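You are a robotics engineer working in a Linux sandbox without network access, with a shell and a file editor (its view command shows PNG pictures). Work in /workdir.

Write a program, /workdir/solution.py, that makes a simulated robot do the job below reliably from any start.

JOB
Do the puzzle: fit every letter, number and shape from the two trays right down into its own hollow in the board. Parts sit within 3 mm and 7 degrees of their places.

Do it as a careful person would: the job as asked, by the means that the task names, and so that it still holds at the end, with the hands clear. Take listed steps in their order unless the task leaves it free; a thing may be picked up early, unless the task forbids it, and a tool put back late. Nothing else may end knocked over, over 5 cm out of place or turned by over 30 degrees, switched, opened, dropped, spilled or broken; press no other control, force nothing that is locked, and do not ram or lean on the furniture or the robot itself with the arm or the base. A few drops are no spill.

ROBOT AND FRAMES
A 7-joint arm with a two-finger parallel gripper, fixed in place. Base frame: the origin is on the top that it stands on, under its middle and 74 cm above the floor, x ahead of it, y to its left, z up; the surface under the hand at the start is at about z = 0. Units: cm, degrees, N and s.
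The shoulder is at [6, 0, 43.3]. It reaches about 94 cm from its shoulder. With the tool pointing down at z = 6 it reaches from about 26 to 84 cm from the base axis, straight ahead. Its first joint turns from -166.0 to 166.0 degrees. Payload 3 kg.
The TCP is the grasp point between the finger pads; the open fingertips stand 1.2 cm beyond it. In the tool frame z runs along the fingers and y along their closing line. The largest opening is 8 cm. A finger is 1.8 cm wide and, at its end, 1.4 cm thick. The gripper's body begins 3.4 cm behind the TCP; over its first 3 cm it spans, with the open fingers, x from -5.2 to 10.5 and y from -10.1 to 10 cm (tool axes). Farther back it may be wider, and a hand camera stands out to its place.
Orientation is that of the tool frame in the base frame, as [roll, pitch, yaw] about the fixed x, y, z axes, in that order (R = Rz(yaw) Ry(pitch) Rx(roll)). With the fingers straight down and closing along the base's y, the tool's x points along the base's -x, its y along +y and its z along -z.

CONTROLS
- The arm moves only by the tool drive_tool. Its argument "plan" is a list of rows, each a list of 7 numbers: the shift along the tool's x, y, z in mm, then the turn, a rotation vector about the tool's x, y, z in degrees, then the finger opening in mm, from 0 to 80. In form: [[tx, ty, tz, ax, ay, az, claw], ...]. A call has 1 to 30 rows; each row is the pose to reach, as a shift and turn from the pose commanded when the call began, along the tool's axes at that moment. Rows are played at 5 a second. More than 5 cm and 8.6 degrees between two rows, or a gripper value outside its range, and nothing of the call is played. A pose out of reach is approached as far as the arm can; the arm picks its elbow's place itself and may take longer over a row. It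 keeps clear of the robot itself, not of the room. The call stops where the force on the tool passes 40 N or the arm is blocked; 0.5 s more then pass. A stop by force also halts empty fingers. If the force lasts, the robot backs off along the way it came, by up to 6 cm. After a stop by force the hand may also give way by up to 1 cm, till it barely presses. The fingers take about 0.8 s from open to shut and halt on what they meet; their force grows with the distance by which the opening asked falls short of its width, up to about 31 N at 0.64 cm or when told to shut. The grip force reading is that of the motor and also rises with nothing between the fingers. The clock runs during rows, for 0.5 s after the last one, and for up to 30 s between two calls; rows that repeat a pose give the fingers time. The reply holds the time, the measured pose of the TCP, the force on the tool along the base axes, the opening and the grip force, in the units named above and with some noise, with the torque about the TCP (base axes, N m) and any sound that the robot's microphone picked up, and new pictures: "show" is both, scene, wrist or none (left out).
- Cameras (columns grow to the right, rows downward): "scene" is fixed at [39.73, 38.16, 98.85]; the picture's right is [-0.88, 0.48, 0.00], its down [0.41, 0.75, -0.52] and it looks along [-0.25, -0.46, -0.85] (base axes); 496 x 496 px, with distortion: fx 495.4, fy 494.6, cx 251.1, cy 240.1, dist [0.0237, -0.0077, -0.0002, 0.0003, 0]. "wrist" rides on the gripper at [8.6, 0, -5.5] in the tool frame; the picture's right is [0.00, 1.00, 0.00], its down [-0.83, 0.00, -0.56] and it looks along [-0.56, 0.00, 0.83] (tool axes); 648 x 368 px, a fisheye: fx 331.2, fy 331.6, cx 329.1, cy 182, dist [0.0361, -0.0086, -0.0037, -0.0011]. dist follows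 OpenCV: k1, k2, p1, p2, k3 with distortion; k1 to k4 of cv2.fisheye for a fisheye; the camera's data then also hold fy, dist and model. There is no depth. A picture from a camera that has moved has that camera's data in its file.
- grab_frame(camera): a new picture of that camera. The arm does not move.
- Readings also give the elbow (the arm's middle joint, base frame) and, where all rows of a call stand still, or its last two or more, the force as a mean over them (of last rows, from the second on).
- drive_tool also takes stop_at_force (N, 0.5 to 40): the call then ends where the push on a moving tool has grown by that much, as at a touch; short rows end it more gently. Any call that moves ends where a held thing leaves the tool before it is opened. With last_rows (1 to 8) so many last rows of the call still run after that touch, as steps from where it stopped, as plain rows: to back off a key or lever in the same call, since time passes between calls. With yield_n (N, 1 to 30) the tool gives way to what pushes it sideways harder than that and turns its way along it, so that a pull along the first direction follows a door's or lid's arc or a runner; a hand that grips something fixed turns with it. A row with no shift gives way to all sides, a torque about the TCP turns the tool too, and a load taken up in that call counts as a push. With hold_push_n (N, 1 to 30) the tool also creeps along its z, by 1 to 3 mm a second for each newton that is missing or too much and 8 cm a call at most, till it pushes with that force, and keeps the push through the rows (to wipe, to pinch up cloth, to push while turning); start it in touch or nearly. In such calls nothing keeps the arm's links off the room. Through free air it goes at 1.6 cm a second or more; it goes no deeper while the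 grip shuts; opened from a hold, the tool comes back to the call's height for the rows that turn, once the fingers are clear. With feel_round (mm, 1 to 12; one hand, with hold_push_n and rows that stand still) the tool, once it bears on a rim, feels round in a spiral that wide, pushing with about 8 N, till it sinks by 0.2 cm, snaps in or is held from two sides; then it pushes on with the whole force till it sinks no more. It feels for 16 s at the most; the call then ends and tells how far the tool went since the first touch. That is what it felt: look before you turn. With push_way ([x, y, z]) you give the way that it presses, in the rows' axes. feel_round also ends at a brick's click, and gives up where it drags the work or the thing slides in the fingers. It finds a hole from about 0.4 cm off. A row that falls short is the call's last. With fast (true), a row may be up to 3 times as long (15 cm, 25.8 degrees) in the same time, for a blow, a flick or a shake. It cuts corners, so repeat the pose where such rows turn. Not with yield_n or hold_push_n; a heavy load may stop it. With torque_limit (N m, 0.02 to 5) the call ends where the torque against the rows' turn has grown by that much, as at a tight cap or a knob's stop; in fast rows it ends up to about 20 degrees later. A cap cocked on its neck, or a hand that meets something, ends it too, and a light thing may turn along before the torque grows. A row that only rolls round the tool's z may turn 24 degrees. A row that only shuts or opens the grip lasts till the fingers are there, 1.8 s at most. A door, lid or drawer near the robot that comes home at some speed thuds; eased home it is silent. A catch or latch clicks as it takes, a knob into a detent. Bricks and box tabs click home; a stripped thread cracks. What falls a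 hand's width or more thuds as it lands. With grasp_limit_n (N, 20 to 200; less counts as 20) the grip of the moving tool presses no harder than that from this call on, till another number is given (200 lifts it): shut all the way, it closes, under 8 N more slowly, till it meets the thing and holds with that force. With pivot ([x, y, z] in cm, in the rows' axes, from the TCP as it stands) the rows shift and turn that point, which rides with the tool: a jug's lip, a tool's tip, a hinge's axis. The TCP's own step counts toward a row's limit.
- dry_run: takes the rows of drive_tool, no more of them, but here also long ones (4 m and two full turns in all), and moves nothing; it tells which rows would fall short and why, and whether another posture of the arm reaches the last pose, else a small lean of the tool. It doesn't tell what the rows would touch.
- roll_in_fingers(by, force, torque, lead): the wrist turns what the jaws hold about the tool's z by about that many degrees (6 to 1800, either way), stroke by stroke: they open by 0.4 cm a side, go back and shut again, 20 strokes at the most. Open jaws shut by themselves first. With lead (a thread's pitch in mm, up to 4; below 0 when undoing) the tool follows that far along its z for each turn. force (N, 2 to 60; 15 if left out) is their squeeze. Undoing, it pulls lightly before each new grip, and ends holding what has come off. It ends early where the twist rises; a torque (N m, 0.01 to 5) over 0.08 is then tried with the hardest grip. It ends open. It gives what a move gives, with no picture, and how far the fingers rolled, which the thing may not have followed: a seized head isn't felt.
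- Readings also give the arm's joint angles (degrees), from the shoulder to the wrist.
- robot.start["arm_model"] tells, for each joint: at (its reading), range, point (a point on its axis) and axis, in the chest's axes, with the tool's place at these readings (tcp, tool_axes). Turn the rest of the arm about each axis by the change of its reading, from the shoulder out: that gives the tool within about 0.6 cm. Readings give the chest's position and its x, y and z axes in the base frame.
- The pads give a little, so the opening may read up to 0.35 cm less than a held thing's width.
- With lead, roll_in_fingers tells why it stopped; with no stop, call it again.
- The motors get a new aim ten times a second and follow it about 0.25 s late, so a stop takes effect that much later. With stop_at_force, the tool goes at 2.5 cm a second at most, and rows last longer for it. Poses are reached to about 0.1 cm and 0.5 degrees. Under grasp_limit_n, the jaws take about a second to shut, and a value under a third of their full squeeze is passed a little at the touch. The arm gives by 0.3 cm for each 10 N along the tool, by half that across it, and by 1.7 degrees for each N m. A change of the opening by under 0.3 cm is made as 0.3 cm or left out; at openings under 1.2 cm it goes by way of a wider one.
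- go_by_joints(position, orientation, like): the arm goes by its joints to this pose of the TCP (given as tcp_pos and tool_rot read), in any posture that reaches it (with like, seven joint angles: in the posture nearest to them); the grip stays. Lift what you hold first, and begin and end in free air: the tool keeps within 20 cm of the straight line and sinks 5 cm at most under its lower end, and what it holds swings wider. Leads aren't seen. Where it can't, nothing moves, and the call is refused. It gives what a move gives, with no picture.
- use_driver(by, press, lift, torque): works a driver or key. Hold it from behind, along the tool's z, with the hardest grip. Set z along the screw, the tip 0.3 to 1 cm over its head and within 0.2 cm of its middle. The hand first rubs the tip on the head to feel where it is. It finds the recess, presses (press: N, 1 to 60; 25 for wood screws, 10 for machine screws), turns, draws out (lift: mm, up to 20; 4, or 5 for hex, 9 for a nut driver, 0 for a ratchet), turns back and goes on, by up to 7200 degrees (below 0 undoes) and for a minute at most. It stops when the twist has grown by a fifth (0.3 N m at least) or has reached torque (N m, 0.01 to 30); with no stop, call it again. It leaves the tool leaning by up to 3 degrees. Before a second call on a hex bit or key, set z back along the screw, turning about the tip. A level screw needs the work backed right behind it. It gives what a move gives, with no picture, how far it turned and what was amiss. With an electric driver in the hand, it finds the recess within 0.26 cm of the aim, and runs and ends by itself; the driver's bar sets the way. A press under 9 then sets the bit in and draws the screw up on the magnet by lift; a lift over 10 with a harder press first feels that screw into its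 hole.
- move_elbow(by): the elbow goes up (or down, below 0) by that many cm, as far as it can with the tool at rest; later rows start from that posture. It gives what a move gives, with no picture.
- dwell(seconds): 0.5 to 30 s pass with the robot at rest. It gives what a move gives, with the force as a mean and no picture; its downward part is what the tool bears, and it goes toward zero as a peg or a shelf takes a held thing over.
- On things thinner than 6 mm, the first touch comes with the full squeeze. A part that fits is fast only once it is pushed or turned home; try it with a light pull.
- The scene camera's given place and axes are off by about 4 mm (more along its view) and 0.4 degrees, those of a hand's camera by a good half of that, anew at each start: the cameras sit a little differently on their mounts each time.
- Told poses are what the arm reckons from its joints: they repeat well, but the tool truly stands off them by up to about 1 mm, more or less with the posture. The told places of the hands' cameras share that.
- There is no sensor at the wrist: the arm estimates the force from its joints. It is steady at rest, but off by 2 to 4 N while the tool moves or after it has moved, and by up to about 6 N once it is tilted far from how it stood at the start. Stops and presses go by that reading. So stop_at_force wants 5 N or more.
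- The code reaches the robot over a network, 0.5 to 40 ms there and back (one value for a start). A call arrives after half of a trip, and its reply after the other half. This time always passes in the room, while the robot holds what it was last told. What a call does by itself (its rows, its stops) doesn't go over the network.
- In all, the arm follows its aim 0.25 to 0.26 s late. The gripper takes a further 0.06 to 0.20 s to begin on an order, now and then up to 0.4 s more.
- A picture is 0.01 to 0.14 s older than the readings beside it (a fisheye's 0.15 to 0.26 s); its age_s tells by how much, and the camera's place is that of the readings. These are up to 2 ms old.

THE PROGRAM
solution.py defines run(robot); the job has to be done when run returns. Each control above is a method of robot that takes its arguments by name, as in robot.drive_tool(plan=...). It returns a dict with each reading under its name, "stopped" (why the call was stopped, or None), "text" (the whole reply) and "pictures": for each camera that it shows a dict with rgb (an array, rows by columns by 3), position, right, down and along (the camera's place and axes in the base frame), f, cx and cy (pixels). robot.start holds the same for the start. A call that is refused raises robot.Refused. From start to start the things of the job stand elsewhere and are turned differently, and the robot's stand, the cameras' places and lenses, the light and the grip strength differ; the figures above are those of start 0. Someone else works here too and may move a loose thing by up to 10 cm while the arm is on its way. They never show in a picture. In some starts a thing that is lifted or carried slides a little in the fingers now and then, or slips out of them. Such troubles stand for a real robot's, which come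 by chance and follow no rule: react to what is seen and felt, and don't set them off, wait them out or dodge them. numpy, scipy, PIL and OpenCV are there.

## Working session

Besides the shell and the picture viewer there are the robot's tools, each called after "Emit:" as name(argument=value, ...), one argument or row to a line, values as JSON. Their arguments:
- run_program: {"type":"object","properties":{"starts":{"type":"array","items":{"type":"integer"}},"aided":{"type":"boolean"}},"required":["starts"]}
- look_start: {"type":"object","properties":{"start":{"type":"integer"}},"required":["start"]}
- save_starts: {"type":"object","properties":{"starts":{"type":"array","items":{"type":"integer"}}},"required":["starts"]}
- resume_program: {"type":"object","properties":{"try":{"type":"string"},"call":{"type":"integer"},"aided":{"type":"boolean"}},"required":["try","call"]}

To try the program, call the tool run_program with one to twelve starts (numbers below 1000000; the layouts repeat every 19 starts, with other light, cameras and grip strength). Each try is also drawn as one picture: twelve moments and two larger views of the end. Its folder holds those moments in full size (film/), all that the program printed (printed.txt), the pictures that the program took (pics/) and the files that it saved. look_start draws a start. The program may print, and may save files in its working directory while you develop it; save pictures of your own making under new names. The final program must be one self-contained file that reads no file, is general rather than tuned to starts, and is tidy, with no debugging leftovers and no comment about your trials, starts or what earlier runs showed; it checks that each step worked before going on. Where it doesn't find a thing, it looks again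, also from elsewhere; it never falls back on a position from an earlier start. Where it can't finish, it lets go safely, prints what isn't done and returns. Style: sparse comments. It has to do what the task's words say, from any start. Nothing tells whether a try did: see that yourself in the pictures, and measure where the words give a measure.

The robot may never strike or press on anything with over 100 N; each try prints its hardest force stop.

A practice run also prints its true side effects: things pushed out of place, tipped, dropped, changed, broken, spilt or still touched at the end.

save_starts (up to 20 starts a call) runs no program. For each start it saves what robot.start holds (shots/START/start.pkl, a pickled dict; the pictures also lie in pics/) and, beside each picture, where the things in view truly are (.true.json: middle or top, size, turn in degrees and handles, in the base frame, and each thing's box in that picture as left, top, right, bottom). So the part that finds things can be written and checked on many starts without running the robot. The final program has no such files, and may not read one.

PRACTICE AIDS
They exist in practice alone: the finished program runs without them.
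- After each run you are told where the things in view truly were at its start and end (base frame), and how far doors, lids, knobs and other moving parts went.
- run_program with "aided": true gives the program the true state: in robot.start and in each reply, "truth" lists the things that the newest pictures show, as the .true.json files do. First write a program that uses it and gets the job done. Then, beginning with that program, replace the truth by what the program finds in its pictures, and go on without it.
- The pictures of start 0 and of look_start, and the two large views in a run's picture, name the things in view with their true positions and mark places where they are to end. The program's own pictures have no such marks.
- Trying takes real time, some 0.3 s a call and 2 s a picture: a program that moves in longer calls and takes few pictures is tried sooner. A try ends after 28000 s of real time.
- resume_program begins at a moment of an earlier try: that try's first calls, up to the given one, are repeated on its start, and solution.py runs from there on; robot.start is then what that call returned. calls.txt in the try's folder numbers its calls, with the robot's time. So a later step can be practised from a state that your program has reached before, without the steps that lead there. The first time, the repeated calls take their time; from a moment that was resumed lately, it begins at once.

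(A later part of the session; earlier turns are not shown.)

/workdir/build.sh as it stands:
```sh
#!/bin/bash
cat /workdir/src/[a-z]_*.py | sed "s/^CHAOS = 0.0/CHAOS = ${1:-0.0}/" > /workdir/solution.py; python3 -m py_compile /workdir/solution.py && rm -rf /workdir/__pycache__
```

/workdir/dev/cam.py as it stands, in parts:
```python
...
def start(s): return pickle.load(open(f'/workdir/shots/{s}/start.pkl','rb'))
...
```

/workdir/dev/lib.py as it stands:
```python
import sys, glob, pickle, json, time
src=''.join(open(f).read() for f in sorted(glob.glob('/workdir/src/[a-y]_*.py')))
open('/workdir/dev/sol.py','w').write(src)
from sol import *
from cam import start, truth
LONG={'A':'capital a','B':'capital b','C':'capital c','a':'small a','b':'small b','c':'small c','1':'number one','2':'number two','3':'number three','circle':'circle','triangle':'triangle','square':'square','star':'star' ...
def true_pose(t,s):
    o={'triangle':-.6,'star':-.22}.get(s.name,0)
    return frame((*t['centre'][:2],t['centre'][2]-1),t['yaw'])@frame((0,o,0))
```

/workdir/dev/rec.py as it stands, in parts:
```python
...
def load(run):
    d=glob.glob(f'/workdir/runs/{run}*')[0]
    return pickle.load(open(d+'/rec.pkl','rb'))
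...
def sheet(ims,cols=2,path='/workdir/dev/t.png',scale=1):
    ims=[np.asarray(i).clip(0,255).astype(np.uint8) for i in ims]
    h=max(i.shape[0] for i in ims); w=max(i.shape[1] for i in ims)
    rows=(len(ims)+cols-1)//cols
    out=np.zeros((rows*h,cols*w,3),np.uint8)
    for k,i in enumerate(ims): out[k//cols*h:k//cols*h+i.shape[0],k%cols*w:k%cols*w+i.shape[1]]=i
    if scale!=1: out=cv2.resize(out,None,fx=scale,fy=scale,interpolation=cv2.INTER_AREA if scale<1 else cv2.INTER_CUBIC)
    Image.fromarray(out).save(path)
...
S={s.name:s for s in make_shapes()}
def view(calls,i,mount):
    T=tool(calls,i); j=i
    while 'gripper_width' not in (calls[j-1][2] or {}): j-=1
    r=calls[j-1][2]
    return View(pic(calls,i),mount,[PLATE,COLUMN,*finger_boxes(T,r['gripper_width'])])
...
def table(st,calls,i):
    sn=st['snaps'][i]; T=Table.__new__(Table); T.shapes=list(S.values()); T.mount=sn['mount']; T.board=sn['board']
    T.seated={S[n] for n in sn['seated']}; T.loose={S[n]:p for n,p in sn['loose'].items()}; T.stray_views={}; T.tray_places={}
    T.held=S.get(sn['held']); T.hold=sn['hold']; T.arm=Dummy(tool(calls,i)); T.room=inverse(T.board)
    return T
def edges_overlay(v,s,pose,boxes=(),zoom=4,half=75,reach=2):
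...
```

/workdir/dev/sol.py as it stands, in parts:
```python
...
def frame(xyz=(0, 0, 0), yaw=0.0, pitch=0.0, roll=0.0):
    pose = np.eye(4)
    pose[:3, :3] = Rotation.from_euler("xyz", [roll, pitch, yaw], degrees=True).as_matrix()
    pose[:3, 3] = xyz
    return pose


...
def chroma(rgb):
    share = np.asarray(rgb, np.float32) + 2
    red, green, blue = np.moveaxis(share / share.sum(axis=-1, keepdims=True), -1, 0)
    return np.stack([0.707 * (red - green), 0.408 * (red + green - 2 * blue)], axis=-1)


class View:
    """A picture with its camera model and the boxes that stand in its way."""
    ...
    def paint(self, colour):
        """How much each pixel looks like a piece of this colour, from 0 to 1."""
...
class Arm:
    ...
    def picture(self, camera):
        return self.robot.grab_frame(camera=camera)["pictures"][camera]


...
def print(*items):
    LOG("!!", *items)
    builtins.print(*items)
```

```bash
cd /workdir; grep -E "CHAOS|found|plan|park|!!|SOUND" runs/*_start24/log.txt | cut -c1-110
```

```text
 32   found B [31.03 34.13 1.56] -127.64 0.30 [0.97 2]
 33 plan 1 3.32 2.35 [68.54 38.00 0.00] False dry runs 1
 43 CHAOS stand 1 77.79 6.01
 55   found 1 [37.02 -31.56 1.53] 80.84 90.19 [0.98 3]
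 56 plan 1 10.30 5.53 [-8.38 -12.00 -0.00] False dry runs 1
 62 CHAOS wrong way 1
 63   park [37.08 -29.34 2.45] 5.14 68.92 [-30.00 -33.00 -0.00]
 78   found 1 [38.53 -30.02 1.62] 60.13 90.38 [1.00 3]
 79 plan 1 10.24 5.53 [-28.27 -12.00 0.00] False dry runs 1
 86   park [37.25 -30.56 1.12] 73.94 33.37 [-90.00 45.00 -0.00]
 98   found 1 [37.39 -30.70 1.66] 77.42 0.22 [0.99 2]
100 plan 1 1.80 2.41 [-150.59 30.17 -0.03] [40.38 30.00] dry runs 2
123 plan 2 9.01 3.46 [131.37 38.00 0.01] False dry runs 1
132 CHAOS stand 2 72.09 3.80
141   found 2 [42.02 49.95 2.10] 174.87 11.66 [0.98 2]
143 plan 2 6.69 3.46 [-114.73 45.05 2.85] [-23.60 35.00] dry runs 2
154 !! 2: it needs another grip
155 CHAOS wrong way 2
156   park [39.27 47.04 3.65] -21.87 110.39 [60.00 -39.00 0.00]
171   found 2 [41.78 48.58 1.48] -25.87 0.17 [1.00 2]
173 plan 2 4.17 3.37 [66.13 19.98 0.01] [0.48 20.00] dry runs 2
195 plan 3 8.32 5.40 [-50.70 38.02 -0.00] False dry runs 1
205 CHAOS stand 3 69.00 3.27
217   found 3 [29.44 -18.79 2.22] 76.09 91.56 [0.94 3]
218 plan 3 10.35 5.40 [-59.76 -12.00 0.00] False dry runs 1
224 CHAOS wrong way 3
226   park [29.05 -18.59 2.16] 115.62 70.41 [-60.00 -30.00 0.00]
241   found 3 [29.90 -19.93 2.20] 37.88 90.26 [0.87 3]
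242 plan 3 10.25 5.40 [-59.61 -12.00 0.00] False dry runs 1
249   park [29.82 -19.80 1.43] -57.79 33.54 [-60.00 45.00 -0.00]
261   found 3 [29.13 -18.44 1.64] -59.30 1.06 [0.90 2]
263 plan 3 3.11 3.49 [43.14 45.27 0.61] [10.44 45.00] dry runs 2
286 plan star 10.09 3.27 [154.40 45.02 -0.01] False dry runs 2
296 CHAOS stand star 73.20 3.04
305   found star [36.17 42.83 1.55] 51.77 0.31 [0.99 2]
307 plan star 1.78 3.27 [67.74 45.30 -0.04] [-3.65 45.00] dry runs 2
316 !! star: it needs another grip
318   park [29.63 -19.55 0.91] -4.52 10.71 [-60.00 45.00 0.00]
332   found star [29.35 -19.12 1.57] -3.54 0.79 [1.00 2]
334 plan star 1.78 3.27 [-59.56 44.21 -0.01] [-3.64 45.00] dry runs 2
356 plan square 8.39 3.99 [56.15 45.06 0.02] False dry runs 1
367 CHAOS stand square 79.10 3.65
379   found square [29.23 -19.12 2.52] 31.62 89.54 [0.70 3]
380 plan square 8.49 3.99 [-58.38 45.00 0.00] False dry runs 1
388   park [29.54 -19.13 1.00] 0.20 14.49 [-90.00 -30.00 0.00]
400   found square [29.54 -19.67 1.51] -0.29 2.53 [1.00 2]
402 plan square 0.90 3.99 [-90.36 35.51 -0.14] [-1.65 38.00] dry runs 2
434 plan a 2.90 3.68 [73.70 38.05 0.01] False dry runs 2
443 CHAOS stand a 71.78 3.95
455   found a [35.57 40.38 2.38] -72.38 90.13 [0.81 3]
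456 plan a 8.86 3.68 [60.37 45.13 0.08] False dry runs 1
463   park [35.45 40.69 0.90] 60.01 12.05 [60.00 -33.00 -0.00]
475   found a [35.56 40.86 1.67] 60.64 0.91 [0.92 2]
477 plan a 0.74 3.71 [150.66 19.63 0.05] [-1.65 20.00] dry runs 2
500 plan c 9.14 3.14 [118.20 37.97 -0.00] False dry runs 1
507 !! c: the grip missed
515   found c [19.43 49.41 1.65] -38.78 0.76 [0.96 2]
516 plan c 2.87 3.73 [13.08 37.70 -0.23] False dry runs 1
525 CHAOS stand c 71.94 3.75
537   found c [35.05 40.79 2.15] -24.25 90.03 [0.92 3]
538 plan c 8.51 3.78 [65.70 45.00 0.00] False dry runs 1
545   park [35.52 40.81 1.01] -90.19 17.82 [60.00 -27.00 0.00]
557   found c [35.77 41.05 1.62] -91.95 0.69 [0.95 2]
559 plan c 1.47 3.78 [48.09 29.48 0.08] [48.36 30.00] dry runs 2
581 plan b 9.37 4.26 [77.22 37.99 0.01] False dry runs 1
591 CHAOS stand b 75.07 4.13
603   found b [28.51 -19.08 3.27] -59.17 90.19 [0.99 3]
604 plan b 10.31 4.03 [-149.22 30.00 -0.00] False dry runs 1
609 !! b: the fingers met something on the way down
620   found b [28.50 -19.08 3.29] -59.17 89.92 [0.98 3]
621 plan b 10.70 3.73 [-154.31 42.23 -6.99] False dry runs 1
628 CHAOS wrong way b
629   park [30.36 -20.05 3.20] 29.91 89.74 [-60.00 45.00 -0.00]
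644   found b [29.74 -18.99 3.24] 34.14 89.81 [0.68 3]
645 plan b 8.51 3.73 [-55.86 45.00 0.00] False dry runs 1
652   park [29.15 -18.72 1.32] 59.93 17.70 [-30.00 -27.00 0.00]
664   found b [29.44 -18.92 1.58] 61.81 0.99 [0.89 2]
666 plan b 3.49 4.19 [-150.19 19.11 -0.03] [56.34 20.00] dry runs 2
689 plan triangle 3.73 4.36 [-127.84 38.01 0.00] False dry runs 1
691 !! triangle: a pose was out of reach
694 plan triangle 4.98 4.91 [-157.84 38.00 0.00] False dry runs 1
704 CHAOS stand triangle 78.11 5.36
716   found triangle [37.35 39.36 2.09] 150.54 90.10 [0.87 3]
717 plan triangle 10.78 4.91 [60.36 -0.00 0.00] False dry runs 1
724   park [35.95 41.65 1.65] 99.03 44.93 [60.00 45.00 0.00]
736   found triangle [36.12 41.98 1.73] -28.99 2.59 [0.99 2]
738 plan triangle 0.10 4.36 [30.93 19.76 -0.17] [-31.68 20.00] dry runs 2
761 plan circle 1.83 4.38 [59.53 45.00 0.01] False dry runs 1
770 CHAOS stand circle 78.90 3.85
782   found circle [35.33 40.90 2.73] -33.63 91.39 [0.64 3]
783 plan circle 10.30 4.38 [58.88 -12.00 0.00] False dry runs 1
790   park [35.94 41.52 1.73] 26.39 34.21 [60.00 45.00 0.00]
802   found circle [36.20 41.30 1.46] 0.48 1.90 [0.86 2]
804 plan circle 0.69 4.38 [60.49 18.17 -0.03] [-1.67 20.00] dry runs 2
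826 plan A 10.41 5.73 [-48.35 45.03 -0.01] False dry runs 1
836 CHAOS stand A 82.15 5.05
848   found A [28.70 -19.06 1.83] 116.25 90.00 [0.98 3]
849 plan A 14.66 5.75 [26.25 -12.00 -0.00] False dry runs 1
856   park [30.08 -19.53 1.23] -33.53 33.33 [-60.00 45.00 0.00]
868   found A [30.40 -19.93 1.58] -37.85 0.60 [0.99 2]
870 plan A 1.01 4.32 [30.17 20.08 0.04] [-23.81 20.00] dry runs 2
892 plan B 4.72 5.66 [66.44 45.22 0.12] False dry runs 1
894 !! B: it does not lie where it was seen
902   found B [31.33 33.94 1.53] -127.09 0.43 [0.95 2]
903 plan B 5.14 3.61 [131.00 37.91 0.14] False dry runs 1
912 !! B: a pose was out of reach
913 CHAOS wrong way B
916   park [35.44 40.10 3.76] -175.43 111.57 [90.00 -30.00 -0.00]
930   found B [33.78 44.24 1.55] -130.59 0.43 [0.89 2]
932 plan B 1.01 3.71 [-40.60 19.95 -0.03] [-1.67 20.00] dry runs 2
954 plan C 10.67 5.04 [89.55 38.10 -0.00] False dry runs 1
966 CHAOS stand C 74.96 4.40
978   found C [28.55 -29.29 3.28] -108.30 89.69 [0.92 3]
979 plan C 10.26 4.89 [-18.11 -12.00 -0.00] False dry runs 1
986   park [29.17 -30.21 2.01] -176.48 32.93 [-60.00 45.00 0.00]
998   found C [29.45 -30.38 1.58] 170.85 0.58 [0.95 2]
1000 plan C 1.23 5.40 [-9.14 20.45 0.03] [88.35 20.00] dry runs 2
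1029 !! All pieces are in their hollows.
1029 !! cpu 359
```

```bash
cd /workdir; ./build.sh; L=runs/010_start24/log.txt; sed -n 1,45p $L | cut -c1-130; echo ...; awk '($1>=143&&$1<=155)||($1>=307&&$1<=317)||($1>=370&&$1<=384)||($1>=500&&$1<=507)||($1>=597&&$1<=621)||($1>=689&&$1<=692)||($1>=892&&$1<=912)||$1>1015' $L | cut -c1-150
```

```text
  4 board [24.78 8.19 1.54] -91.85 None
 13 calibrate [-0.12 0.19 -0.11] [-0.38 -0.22 -0.20] [25.22 8.13 1.67] -91.62 [1.00 4469]
 16     blob A [35.66 41.04 1.50] 0.85 [0.22 1]
 16     blob C [30.91 47.94 1.50] 0.51 [0.16 1]
 16     blob a [39.40 34.25 1.50] 1.31 [1.00 1]
 16     blob b [22.20 35.95 1.50] 0.76 [0.22 1]
 16     blob c [21.87 46.59 1.50] 1.45 [0.99 1]
 16     blob c [39.38 48.02 1.50] 1.43 [0.56 1]
 16     blob 2 [39.38 48.02 1.50] 1.54 [1.00 1]
 16     blob circle [22.20 35.95 1.50] 0.90 [1.00 1]
 16     blob triangle [30.91 47.94 1.50] 1.22 [1.00 1]
 16     blob star [35.66 41.04 1.50] 1.28 [1.00 1]
 20     blob A [20.53 -19.04 1.50] 0.96 [1.00 1]
 20     blob B [20.39 -29.46 1.50] 0.70 [0.23 1]
 20     blob C [28.84 -29.59 1.50] 1.28 [0.99 1]
 20     blob b [37.60 -19.72 1.50] 1.02 [1.00 1]
 20     blob 1 [37.29 -30.25 1.50] 1.55 [1.00 1]
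 20     blob 3 [29.72 -19.50 1.50] 1.04 [0.98 1]
 20     blob square [20.39 -29.46 1.50] 0.99 [0.99 1]
 32     search 0 [31.01 34.31 3.00] [0.97 2] [[31.03 34.13 0.56] 0.30]
 32     over [0.65 2]
 32   found B [31.03 34.13 1.56] -127.64 0.30 [0.97 2]
 33 plan 1 3.32 2.35 [68.54 38.00 0.00] False dry runs 1
 36   seen [37.57 -30.30 0.51] -77.52 0.03 moved [-0.08 -0.10 0.01]
 39   grip -0.09 off [0.06 0.04 -0.06]
 43 CHAOS stand 1 77.79 6.01
 49       truth number one piece [37.00 -31.60 1.50] 81.00 90
 52     search 0 [36.83 -30.84 3.00] [0.51 2] [[36.75 -30.88 0.50] 28.92]
 52     search 0 [37.45 -30.63 3.00] [0.49 2] [[36.74 -30.88 0.50] 29.28]
 52     search 22 [36.83 -30.84 3.00] [0.57 2] [[36.40 -30.89 0.75] 65.72]
 52     search 22 [37.45 -30.63 3.00] [0.58 2] [[36.34 -30.84 0.96] 62.68]
 52     search 60 [36.83 -30.84 3.00] [1.00 2] [[37.98 -31.68 1.67] 90.47]
 52     over [0.35 2]
 55     search 60 [37.16 -31.20 1.66] [0.98 3] [[38.01 -31.70 1.53] 90.19]
 55     over [0.29 3]
 55   found 1 [37.02 -31.56 1.53] 80.84 90.19 [0.98 3]
 56 plan 1 10.30 5.53 [-8.38 -12.00 -0.00] False dry runs 1
 58   confirm [-0.03 0.01 0.06] 0.34 [0.98 4]
 58   seen [37.98 -31.69 1.59] 80.32 90.28 moved [-0.03 0.01 0.06]
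 61   grip -0.11 off [-0.01 -0.01 -0.03]
 62 CHAOS wrong way 1
 63   park [37.08 -29.34 2.45] 5.14 68.92 [-30.00 -33.00 -0.00]
 72       truth number one piece [38.50 -30.00 1.50] 62.00 90
 75     search 0 [38.32 -29.54 3.00] [0.51 2] [[38.22 -29.69 0.53] 31.59]
 75     search 0 [37.89 -29.84 3.00] [0.66 2] [[38.15 -29.72 0.60] 34.19]
...
143 plan 2 6.69 3.46 [-114.73 45.05 2.85] [-23.60 35.00] dry runs 2
146   confirm [-0.02 -0.01 -0.03] 0.82 [0.99 3]
146   seen [42.00 50.13 1.09] 174.49 11.56 moved [-0.02 -0.01 -0.03]
149   grip -0.02 off [0.06 -0.03 0.07]
154       truth number two piece [22.40 13.50 5.40] -90.00 6
154   held [0.09 0.00 -0.08] [-0.62 4.58 1.24] [0.81 1]
154   board [-0.14 0.05 0.04] 0.09 [1.00 565]
154 !! 2: it needs another grip
155 CHAOS wrong way 2
307 plan star 1.78 3.27 [67.74 45.30 -0.04] [-3.65 45.00] dry runs 2
309   confirm [-0.00 -0.02 0.10] 0.20 [0.99 3]
309   seen [36.16 42.81 0.66] 51.78 0.25 moved [-0.00 -0.02 0.10]
312   grip -0.14 off [-0.04 -0.00 0.00]
316   held [0.39 0.05 0.32] [-0.29 -10.73 -0.79] [0.88 1]
316   board [-0.07 -0.09 0.03] 0.01 [0.99 329]
316 !! star: it needs another grip
373       truth square piece [29.10 -19.10 2.50] -88.00 90
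376     search 0 [29.31 -19.21 3.00] [0.20 2] [[28.74 -18.37 2.22] 2.99]
376     search 0 [29.52 -19.42 3.00] [0.10 2] [[29.20 -19.68 2.09] 5.87]
376     search 22 [29.31 -19.21 3.00] [0.47 2] [[28.57 -18.70 2.38] 79.49]
376     search 22 [29.52 -19.42 3.00] [0.45 2] [[28.83 -18.59 2.00] 78.91]
376     search 60 [29.31 -19.21 3.00] [0.94 2] [[29.85 -20.02 2.40] 92.76]
379     search 60 [29.38 -19.26 2.36] [0.70 3] [[28.71 -18.27 2.51] 89.54]
379     search 60 [29.32 -19.17 2.36] [0.69 3] [[28.70 -18.27 2.51] 89.56]
379   found square [29.23 -19.12 2.52] 31.62 89.54 [0.70 3]
380 plan square 8.49 3.99 [-58.38 45.00 0.00] False dry runs 1
382   confirm [0.01 -0.02 0.06] 0.78 [0.56 4]
382   seen [28.71 -18.29 2.57] 31.69 88.79 moved [0.01 -0.02 0.06]
500 plan c 9.14 3.14 [118.20 37.97 -0.00] False dry runs 1
503   seen [21.95 46.60 0.53] -147.28 0.05 moved [0.16 0.06 0.02]
506   grip -1.13 off [-0.03 0.06 -0.01]
507 !! c: the grip missed
597       truth small b piece [28.50 -19.10 3.20] -60.00 90
600     search 0 [28.40 -18.87 3.00] [0.11 2] [[27.63 -19.04 2.53] 19.89]
600     search 0 [29.76 -19.83 3.00] [0.09 2] [[27.72 -19.09 2.22] 19.95]
600     search 22 [28.40 -18.87 3.00] [0.32 2] [[28.60 -18.32 0.78] 50.42]
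600     search 22 [29.76 -19.83 3.00] [0.40 2] [[26.75 -19.52 4.24] 70.91]
600     search 60 [28.40 -18.87 3.00] [1.00 2] [[29.37 -18.58 3.28] 90.09]
600     over [0.15 2]
603     search 60 [28.39 -18.85 3.28] [0.99 3] [[29.36 -18.57 3.27] 90.19]
603     over [0.26 3]
603   found b [28.51 -19.08 3.27] -59.17 90.19 [0.99 3]
604 plan b 10.31 4.03 [-149.22 30.00 -0.00] False dry runs 1
607   confirm [-0.00 0.00 0.02] 0.16 [0.77 4]
607   seen [29.36 -18.56 3.29] -59.29 90.10 moved [-0.00 0.00 0.02]
609 !! b: the fingers met something on the way down
617     search 0 [28.32 -18.77 3.00] [0.30 2] [[27.61 -19.66 0.51] 28.56]
617     search 0 [29.36 -18.57 3.00] [0.31 2] [[27.61 -19.66 0.51] 28.61]
617     search 22 [28.32 -18.77 3.00] [0.23 2] [[28.22 -17.93 2.67] 52.31]
617     search 22 [29.36 -18.57 3.00] [0.34 2] [[28.66 -18.30 2.21] 50.84]
617     search 60 [28.32 -18.77 3.00] [0.99 2] [[29.39 -18.64 3.11] 89.69]
617     over [0.51 2]
620     search 60 [28.31 -18.76 3.11] [0.98 3] [[29.36 -18.56 3.29] 89.92]
620     over [0.49 3]
620   found b [28.50 -19.08 3.29] -59.17 89.92 [0.98 3]
621 plan b 10.70 3.73 [-154.31 42.23 -6.99] False dry runs 1
689 plan triangle 3.73 4.36 [-127.84 38.01 0.00] False dry runs 1
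691 !! triangle: a pose was out of reach
892 plan B 4.72 5.66 [66.44 45.22 0.12] False dry runs 1
894   confirm [0.06 -0.01 -0.12] 1.25 [0.27 3]
894 !! B: it does not lie where it was seen
902     search 0 [31.32 34.04 3.00] [0.95 2] [[31.33 33.95 0.53] 0.43]
902     over [0.66 2]
902   found B [31.33 33.94 1.53] -127.09 0.43 [0.95 2]
903 plan B 5.14 3.61 [131.00 37.91 0.14] False dry runs 1
905   confirm [-0.03 -0.02 0.12] 0.67 [0.94 3]
905   seen [31.31 33.93 0.65] -126.94 0.26 moved [-0.03 -0.02 0.12]
908   grip -0.05 off [0.04 -0.03 -0.03]
912 !! B: a pose was out of reach
1021   check C [0.10 0.01 -0.01] [0.42 0.27 0.06] [0.98 2]
1024 board [25.22 8.11 1.60] -91.52 [0.02 0.03 -0.09]
1027   check A [0.01 0.01 -0.02] [-1.27 -0.23 1.11] [1.00 2]
1027   check B [0.05 0.03 -0.03] [-0.61 -0.35 1.09] [1.00 1]
1027   check C [0.01 -0.03 0.13] [-1.63 -1.00 -0.28] [0.98 2]
1027   check a [-0.04 0.02 0.06] [-0.42 -0.42 0.23] [1.00 2]
1027   check b [-0.01 0.03 0.03] [-0.24 -0.59 -0.89] [1.00 2]
1027   check c [-0.06 -0.04 0.10] [0.75 -1.47 -0.86] [0.99 2]
1027   check 1 [-0.03 -0.00 -0.01] [-0.27 -0.82 -0.27] [1.00 2]
1027   check 2 [-0.05 0.05 0.01] [0.13 -0.31 -0.82] [1.00 2]
1027   check 3 [-0.02 -0.03 0.04] [1.00 -0.51 -0.26] [1.00 2]
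1027   check circle [-0.02 0.05 0.08] [-0.28 1.51 0.02] [1.00 2]
1027   check triangle [-0.06 -0.01 0.09] [0.55 0.87 0.77] [1.00 2]
1027   check square [-0.01 -0.06 0.01] [0.75 1.51 -0.41] [1.00 2]
1027   check star [-0.04 -0.02 0.04] [0.28 -0.21 0.47] [1.00 2]
1029 !! All pieces are in their hollows.
1029 !! cpu 359
```

View /workdir/runs/010_start24/film.png

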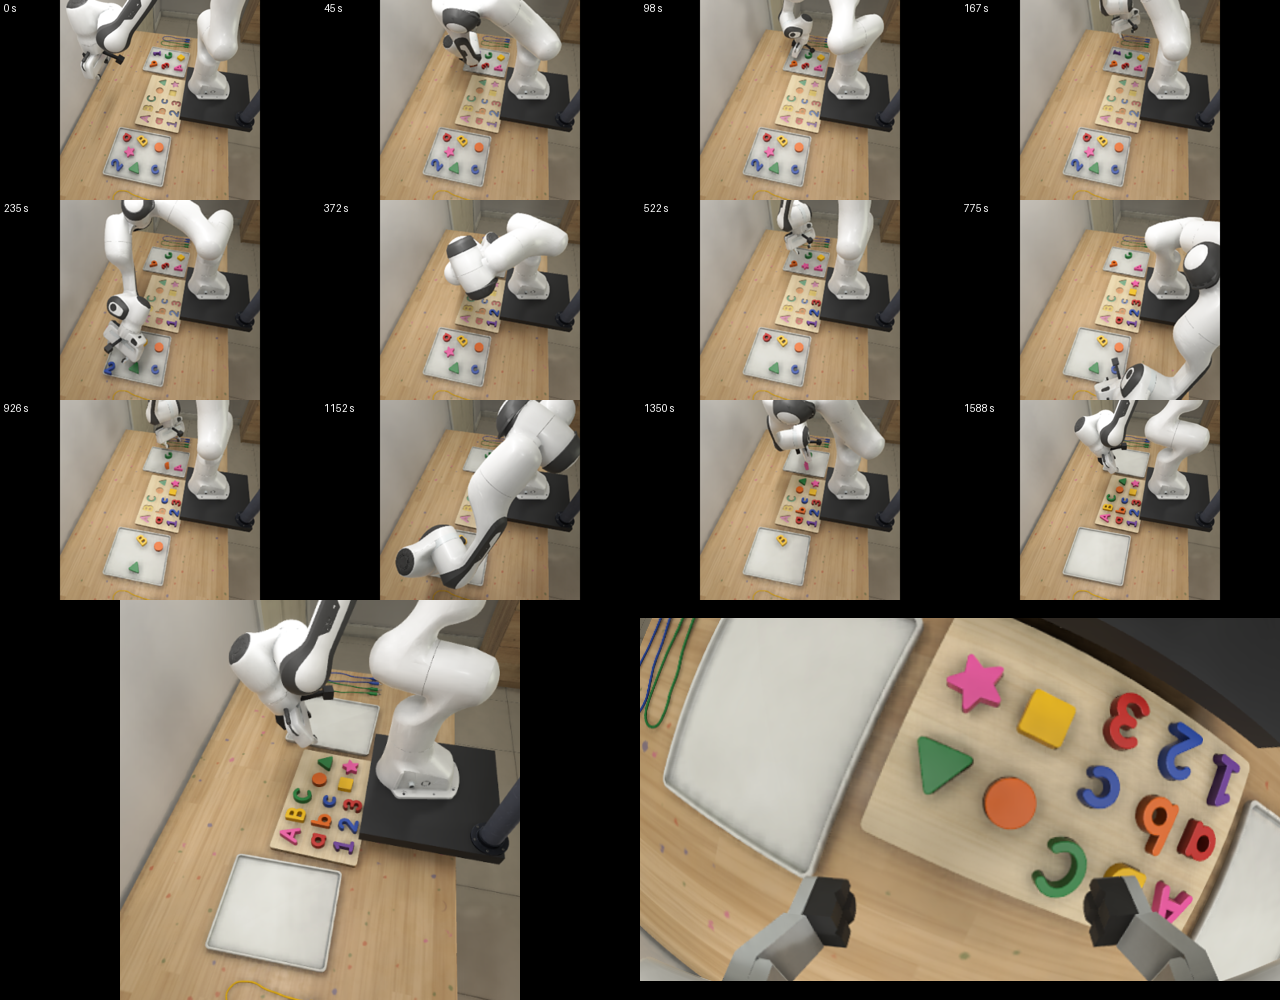

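```bash
cd /workdir/dev; python3 - <<'EOF'
from rec import *
import sol
sol.LOG=lambda *a:None
st,calls=load('010_start24')
ims=[]
for i in (16,894):
    T=table(st,calls,i); v=view(calls,i,T.mount); ims+= [v.rgb, np.repeat(v.paint('yellow')[...,None]*255,3,2)]
sheet(ims,2)
for n,s in S.items(): print(n,[(g.angle,round(float(g.width),1),round(float(g.cost),1)) for g in s.grips])
ims=[]
for i,name in ((379,'square'),(782,'circle'),(644,'b')):
    ids=[k for k in range(1,i+1) if calls[k-1][0]=='grab_frame'][-3:]
    nxt=[k for k in range(i+1,i+20) if calls[k-1][0]=='grab_frame'][0]
    T=table(st,calls,nxt); s=S[name]
    for k in ids: ims.append(edges_overlay(view(calls,k,T.mount),s,T.loose[s],zoom=3,half=65))
sheet(ims,3,path='t2.png')
EOF
```

```text
A [(68, 4.3, 0.4), (112, 4.3, 0.4), (160, 5.7, 2.9), (20, 5.7, 2.9)]
B [(0, 5.4, 0.2), (90, 3.7, 0.3), (158, 5.7, 1.1), (26, 5.7, 1.4), (122, 4.1, 1.6), (14, 5.7, 2.2), (146, 5.6, 2.2), (38, 5.7, 2.3), (78, 3.6, 2.4), (108, 4.0, 2.5)]
C [(0, 5.4, 0.8), (12, 5.4, 1.1), (168, 5.4, 1.1), (24, 5.3, 1.4), (156, 5.3, 1.4), (142, 5.2, 1.7), (38, 5.2, 1.7), (50, 5.0, 1.9), (130, 5.0, 1.9), (62, 4.8, 2.5), (118, 4.8, 2.5)]
a [(90, 3.7, 0.0), (0, 3.7, 0.3), (134, 4.3, 0.8), (46, 4.3, 0.8), (166, 3.6, 1.4), (14, 3.6, 1.4), (148, 4.2, 1.6), (32, 4.2, 1.6), (118, 4.2, 1.8), (62, 4.2, 1.8), (106, 4.0, 3.0), (74, 4.0, 3.0)]
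b [(90, 3.7, 0.3), (0, 5.4, 0.7), (24, 5.7, 1.0), (136, 4.3, 1.1), (166, 3.7, 1.4), (124, 4.2, 1.4), (148, 4.2, 1.9), (12, 5.6, 1.9), (36, 5.6, 2.0), (112, 4.1, 2.7)]
c [(166, 3.8, 0.8), (14, 3.8, 0.8), (152, 3.8, 0.9), (28, 3.8, 0.9), (40, 3.8, 1.0), (140, 3.8, 1.0), (0, 3.8, 1.2), (86, 3.1, 1.5), (128, 3.7, 1.7), (52, 3.7, 1.7), (98, 3.0, 1.9), (116, 3.6, 2.4), (64, 3.6, 2.4)]
1 [(0, 5.4, 0.0), (90, 2.1, 0.4), (132, 2.4, 0.7), (146, 2.3, 1.3), (38, 5.1, 1.7), (12, 5.5, 2.5), (168, 5.5, 2.6)]
2 [(0, 5.4, 0.0), (24, 5.6, 1.1), (68, 3.5, 1.1), (156, 5.6, 1.1), (50, 3.5, 1.1), (80, 3.4, 1.8), (12, 5.6, 2.1), (168, 5.6, 2.1), (36, 5.5, 2.3), (144, 5.5, 2.3), (92, 3.4, 2.4)]
3 [(102, 3.5, 0.7), (178, 5.4, 0.8), (76, 3.3, 1.2), (114, 2.9, 1.2), (164, 5.3, 1.5), (10, 5.4, 1.6), (64, 3.0, 1.8), (22, 5.3, 2.0), (152, 5.2, 2.4), (34, 5.1, 2.7), (88, 3.4, 2.9), (140, 5.0, 3.0)]
circle [(120, 4.4, 0.6)]
triangle [(0, 4.4, 0.0), (90, 4.9, 2.9)]
square [(0, 4.0, 0.0), (138, 5.3, 2.8)]
star [(124, 3.3, 0.7)]
```

View /workdir/dev/t.png

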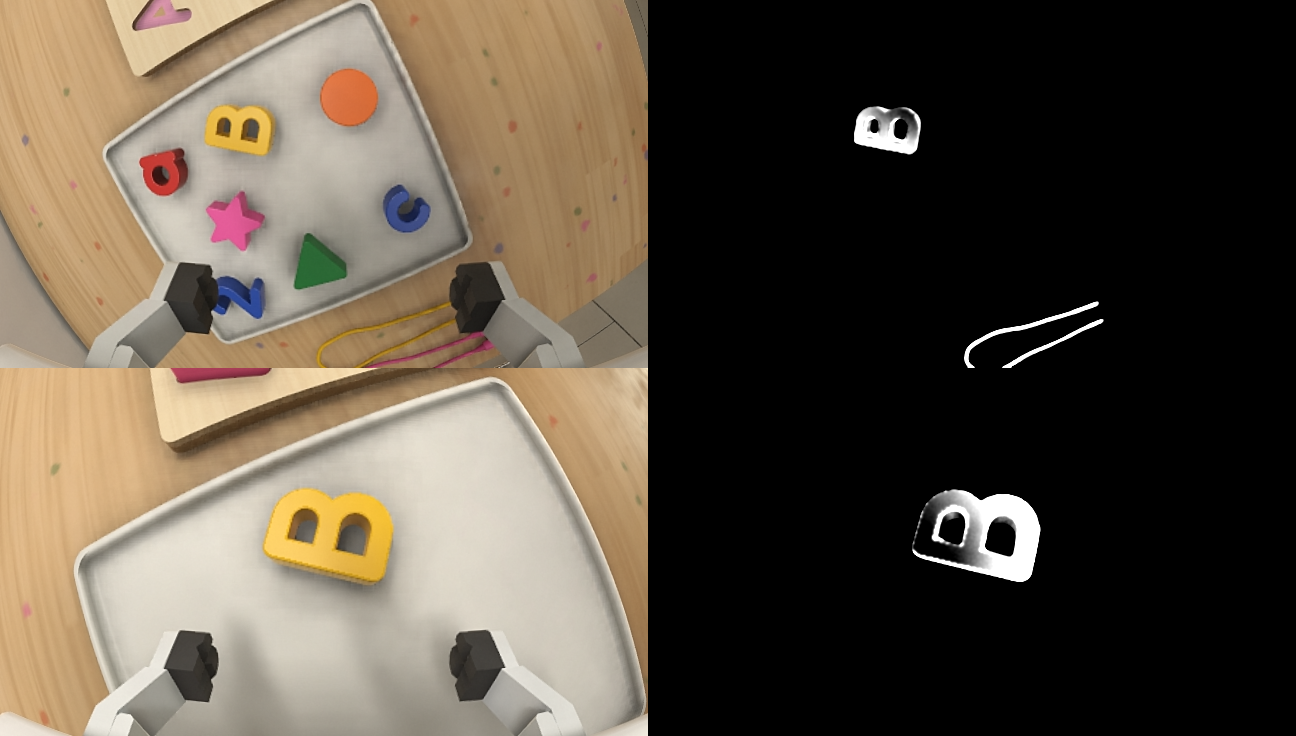

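View /workdir/dev/t2.png

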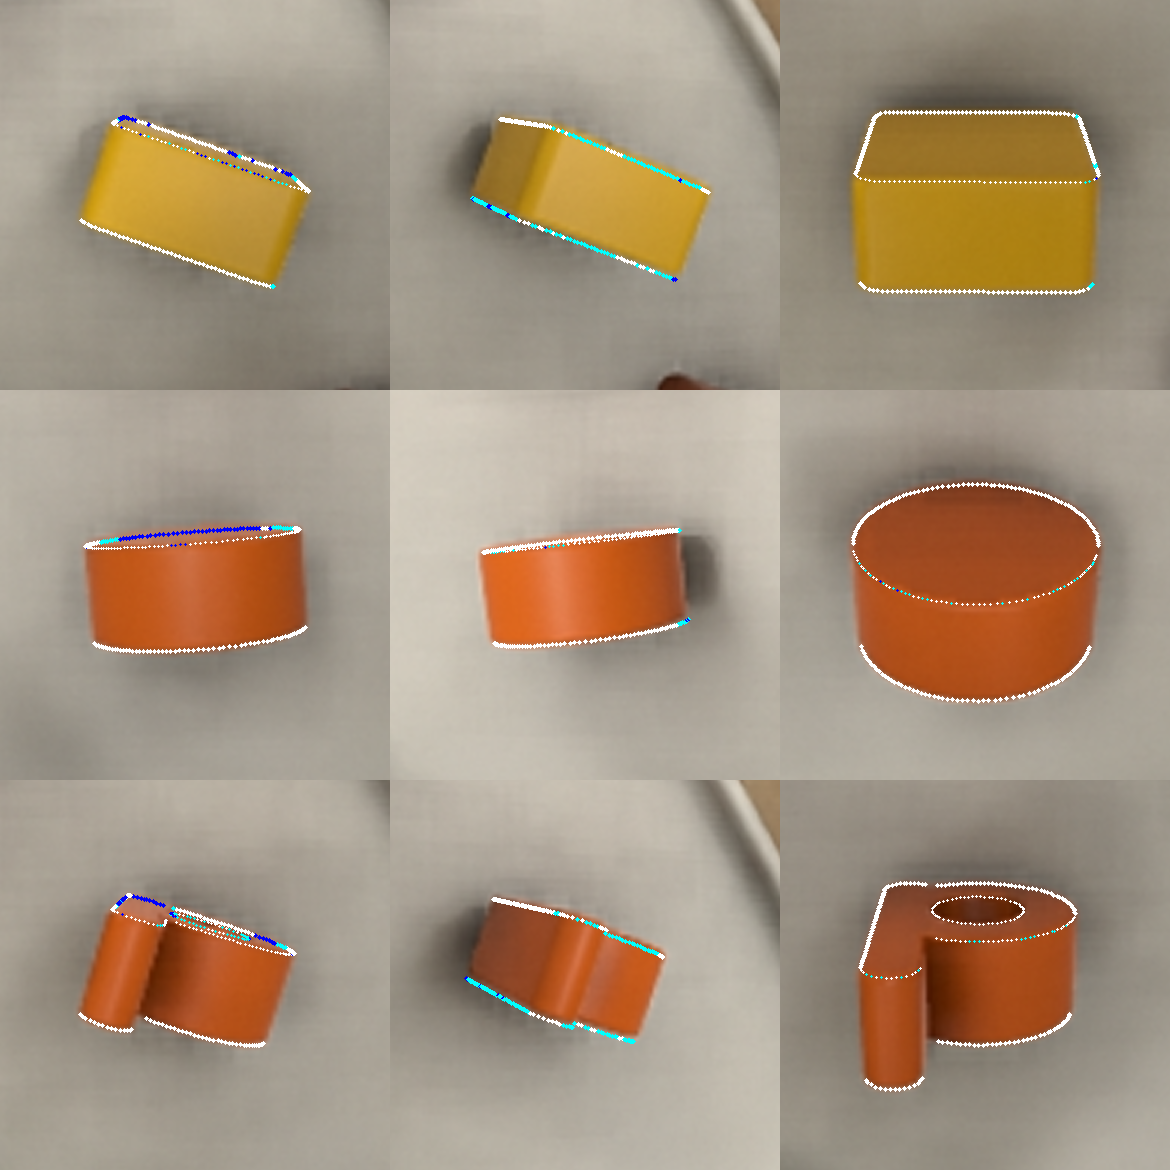

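```bash
cd /workdir/dev; cat cam.py | head -30; cat > glare.py <<'EOF'
from rec import *
def stats(v,things,tag):
    sm=cv2.GaussianBlur(v.rgb,(0,0),0.8); tot=sm.sum(-1)
    x,y=v.chroma[...,0]-0.005,v.chroma[...,1]-0.008; sat=np.hypot(x,y); hue=np.degrees(np.arctan2(y,x))
    return sat,hue,tot
rows=[]
for n in list(range(19))+list(range(100,119)):
    st=start(n)
    for cam in ('wrist',):
        v=View(st['pictures'][cam]); sat,hue,tot=stats(v,None,n)
        out=[]
        for lo,hi in ((63,105),(40,64)):
            m=(hue>lo)&(hue<hi)&(sat>0.06)&(sat<0.2)
            m=cv2.erode(m.astype(np.uint8),np.ones((9,9)))>0
            if m.sum()<500: out.append('   -   '); continue
            out.append(f"sat {np.percentile(sat[m],99):.3f} abs {np.percentile((sat*tot)[m],99):.0f} tot {np.percentile(tot[m],99):.0f} hue {np.median(hue[m]):.0f}")
        print(n,' | '.join(out))
st,calls=load('010_start24')
for i,(u,w) in ((894,(285,150)),(894,(300,130)),(16,(245,112))):
    v=view(calls,i,np.eye(4)); sat,hue,tot=stats(v,None,0); print(v.rgb[w,u],sat[w,u],hue[w,u],(sat*tot)[w,u])
EOF
python3 glare.py
```

```text
import numpy as np, cv2, pickle, json
def axes(p): return np.array([p['right'],p['down'],p['along']],float)
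def orth(M):
    u,s,v=np.linalg.svd(M); return u@v
def project(p,P):
    P=np.asarray(P,float); Q=(P-np.asarray(p['position']))@orth(axes(p)).T
    k=p['dist']
    if p['model']=='fisheye':
        r=np.hypot(Q[...,0],Q[...,1])+1e-12; t=np.arctan2(r,Q[...,2]); t2=t*t
        d=t*(1+t2*(k[0]+t2*(k[1]+t2*(k[2]+t2*k[3]))))/r
        x,y=Q[...,0]*d,Q[...,1]*d
    else:
        a,b=Q[...,0]/Q[...,2],Q[...,1]/Q[...,2]; r2=a*a+b*b
        d=1+r2*(k[0]+r2*(k[1]+r2*k[4]))
        x=a*d+2*k[2]*a*b+k[3]*(r2+2*a*a); y=b*d+k[2]*(r2+2*b*b)+2*k[3]*a*b
    return np.stack([p['f']*x+p['cx'],p['fy']*y+p['cy']],-1)
def ray(p,uv):
    K=np.array([[p['f'],0,p['cx']],[0,p['fy'],p['cy']],[0,0,1]]); uv=np.asarray(uv,float).reshape(-1,1,2)
    n=(cv2.fisheye.undistortPoints(uv,K,np.array(p['dist'])) if p['model']=='fisheye' else cv2.undistortPoints(uv,K,np.array(p['dist']))).reshape(-1,2)
    d=np.c_[n,np.ones(len(n))]@orth(axes(p)); return d/np.linalg.norm(d,axis=1,keepdims=True)
def ortho(p,x0,x1,y0,y1,z,s):
    X,Y=np.meshgrid(np.arange(x0,x1,1/s),np.arange(y1,y0,-1/s))
    uv=project(p,np.stack([X,Y,X*0+z],-1)).astype(np.float32)
    return cv2.remap(p['rgb'],uv[...,0],uv[...,1],cv2.INTER_CUBIC)
def start(s): return pickle.load(open(f'/workdir/shots/{s}/start.pkl','rb'))
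def truth(s):
    T={}
    for c in ('scene','wrist'):
        for t in json.load(open(f'/workdir/shots/{s}/pics/000_{c}.true.json'))['things']: T[t['name']]=t
    return T
0 sat 0.140 abs 80 tot 671 hue 67 | sat 0.132 abs 62 tot 605 hue 62
1 sat 0.111 abs 51 tot 564 hue 66 |    -   
2 sat 0.158 abs 73 tot 601 hue 66 | sat 0.150 abs 61 tot 499 hue 61
3    -    | sat 0.116 abs 45 tot 462 hue 61
4 sat 0.147 abs 60 tot 477 hue 68 | sat 0.146 abs 49 tot 432 hue 61
5 sat 0.118 abs 64 tot 632 hue 65 | sat 0.128 abs 57 tot 589 hue 63
6 sat 0.134 abs 81 tot 668 hue 67 | sat 0.137 abs 68 tot 626 hue 62
7 sat 0.091 abs 43 tot 575 hue 75 |    -   
8 sat 0.139 abs 77 tot 654 hue 69 | sat 0.153 abs 77 tot 540 hue 62
9 sat 0.135 abs 68 tot 524 hue 75 | sat 0.125 abs 48 tot 514 hue 60
10 sat 0.145 abs 68 tot 596 hue 68 | sat 0.153 abs 64 tot 517 hue 63
11 sat 0.114 abs 53 tot 504 hue 65 | sat 0.122 abs 50 tot 449 hue 61
12 sat 0.136 abs 63 tot 515 hue 65 | sat 0.140 abs 57 tot 453 hue 62
13 sat 0.110 abs 51 tot 542 hue 66 |    -   
14 sat 0.136 abs 48 tot 495 hue 66 | sat 0.179 abs 62 tot 413 hue 63
15 sat 0.146 abs 54 tot 437 hue 67 | sat 0.137 abs 40 tot 344 hue 61
16 sat 0.159 abs 73 tot 622 hue 68 | sat 0.143 abs 61 tot 496 hue 60
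17 sat 0.150 abs 69 tot 569 hue 65 | sat 0.139 abs 50 tot 458 hue 62
18 sat 0.108 abs 48 tot 546 hue 65 | sat 0.130 abs 63 tot 501 hue 62
100 sat 0.104 abs 45 tot 499 hue 64 | sat 0.127 abs 59 tot 489 hue 62
101 sat 0.149 abs 61 tot 528 hue 65 | sat 0.169 abs 60 tot 467 hue 62
102    -    | sat 0.115 abs 46 tot 474 hue 60
103 sat 0.111 abs 43 tot 424 hue 65 | sat 0.124 abs 42 tot 379 hue 62
104 sat 0.153 abs 73 tot 609 hue 68 | sat 0.156 abs 72 tot 490 hue 62
105 sat 0.145 abs 62 tot 538 hue 66 | sat 0.123 abs 50 tot 465 hue 62
106 sat 0.132 abs 78 tot 641 hue 74 | sat 0.122 abs 53 tot 554 hue 61
107 sat 0.128 abs 56 tot 451 hue 64 | sat 0.112 abs 42 tot 443 hue 62
108 sat 0.163 abs 75 tot 552 hue 64 | sat 0.141 abs 62 tot 540 hue 61
109 sat 0.151 abs 75 tot 634 hue 66 | sat 0.155 abs 78 tot 588 hue 61
110 sat 0.133 abs 57 tot 504 hue 64 | sat 0.138 abs 58 tot 457 hue 62
111 sat 0.116 abs 65 tot 579 hue 66 |    -   
112 sat 0.133 abs 61 tot 549 hue 64 | sat 0.137 abs 50 tot 485 hue 63
113 sat 0.183 abs 68 tot 384 hue 70 | sat 0.172 abs 76 tot 609 hue 59
114 sat 0.132 abs 58 tot 466 hue 64 | sat 0.123 abs 44 tot 480 hue 62
115 sat 0.120 abs 50 tot 534 hue 68 |    -   
116 sat 0.123 abs 57 tot 475 hue 75 | sat 0.107 abs 41 tot 467 hue 59
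117 sat 0.121 abs 69 tot 585 hue 65 | sat 0.122 abs 65 tot 556 hue 62
118 sat 0.129 abs 57 tot 546 hue 65 | sat 0.121 abs 44 tot 465 hue 61
[254. 209.  99.] 0.18983361 74.17437 106.519714
[253. 205.  89.] 0.20631997 74.16788 112.6416
[236. 192.  89.] 0.19478823 73.86875 100.97919
```

```bash
cd /workdir/dev; python3 - <<'EOF'
from rec import *
ims=[]
for n,s in S.items():
    for g in s.grips:
        R=frame(yaw=g.angle)[:2,:2]; P=(s.outline-g.middle)@R
        im=np.full((130,110,3),255,np.uint8)
        for p in P: cv2.circle(im,(int(55+p[0]*15),int(65-p[1]*15)),1,(0,0,0),-1)
        for sg in (1,-1): cv2.rectangle(im,(int(55-.9*15),int(65-sg*g.width/2*15)),(int(55+.9*15),int(65-sg*(g.width/2+.4)*15)),(255,0,0),-1)
        cv2.putText(im,f'{n[:3]} {g.angle} {g.cost:.1f}',(2,10),0,0.4,(0,0,255),1); ims.append(im)
sheet(ims,13)
EOF
```

```text
(no output)
```

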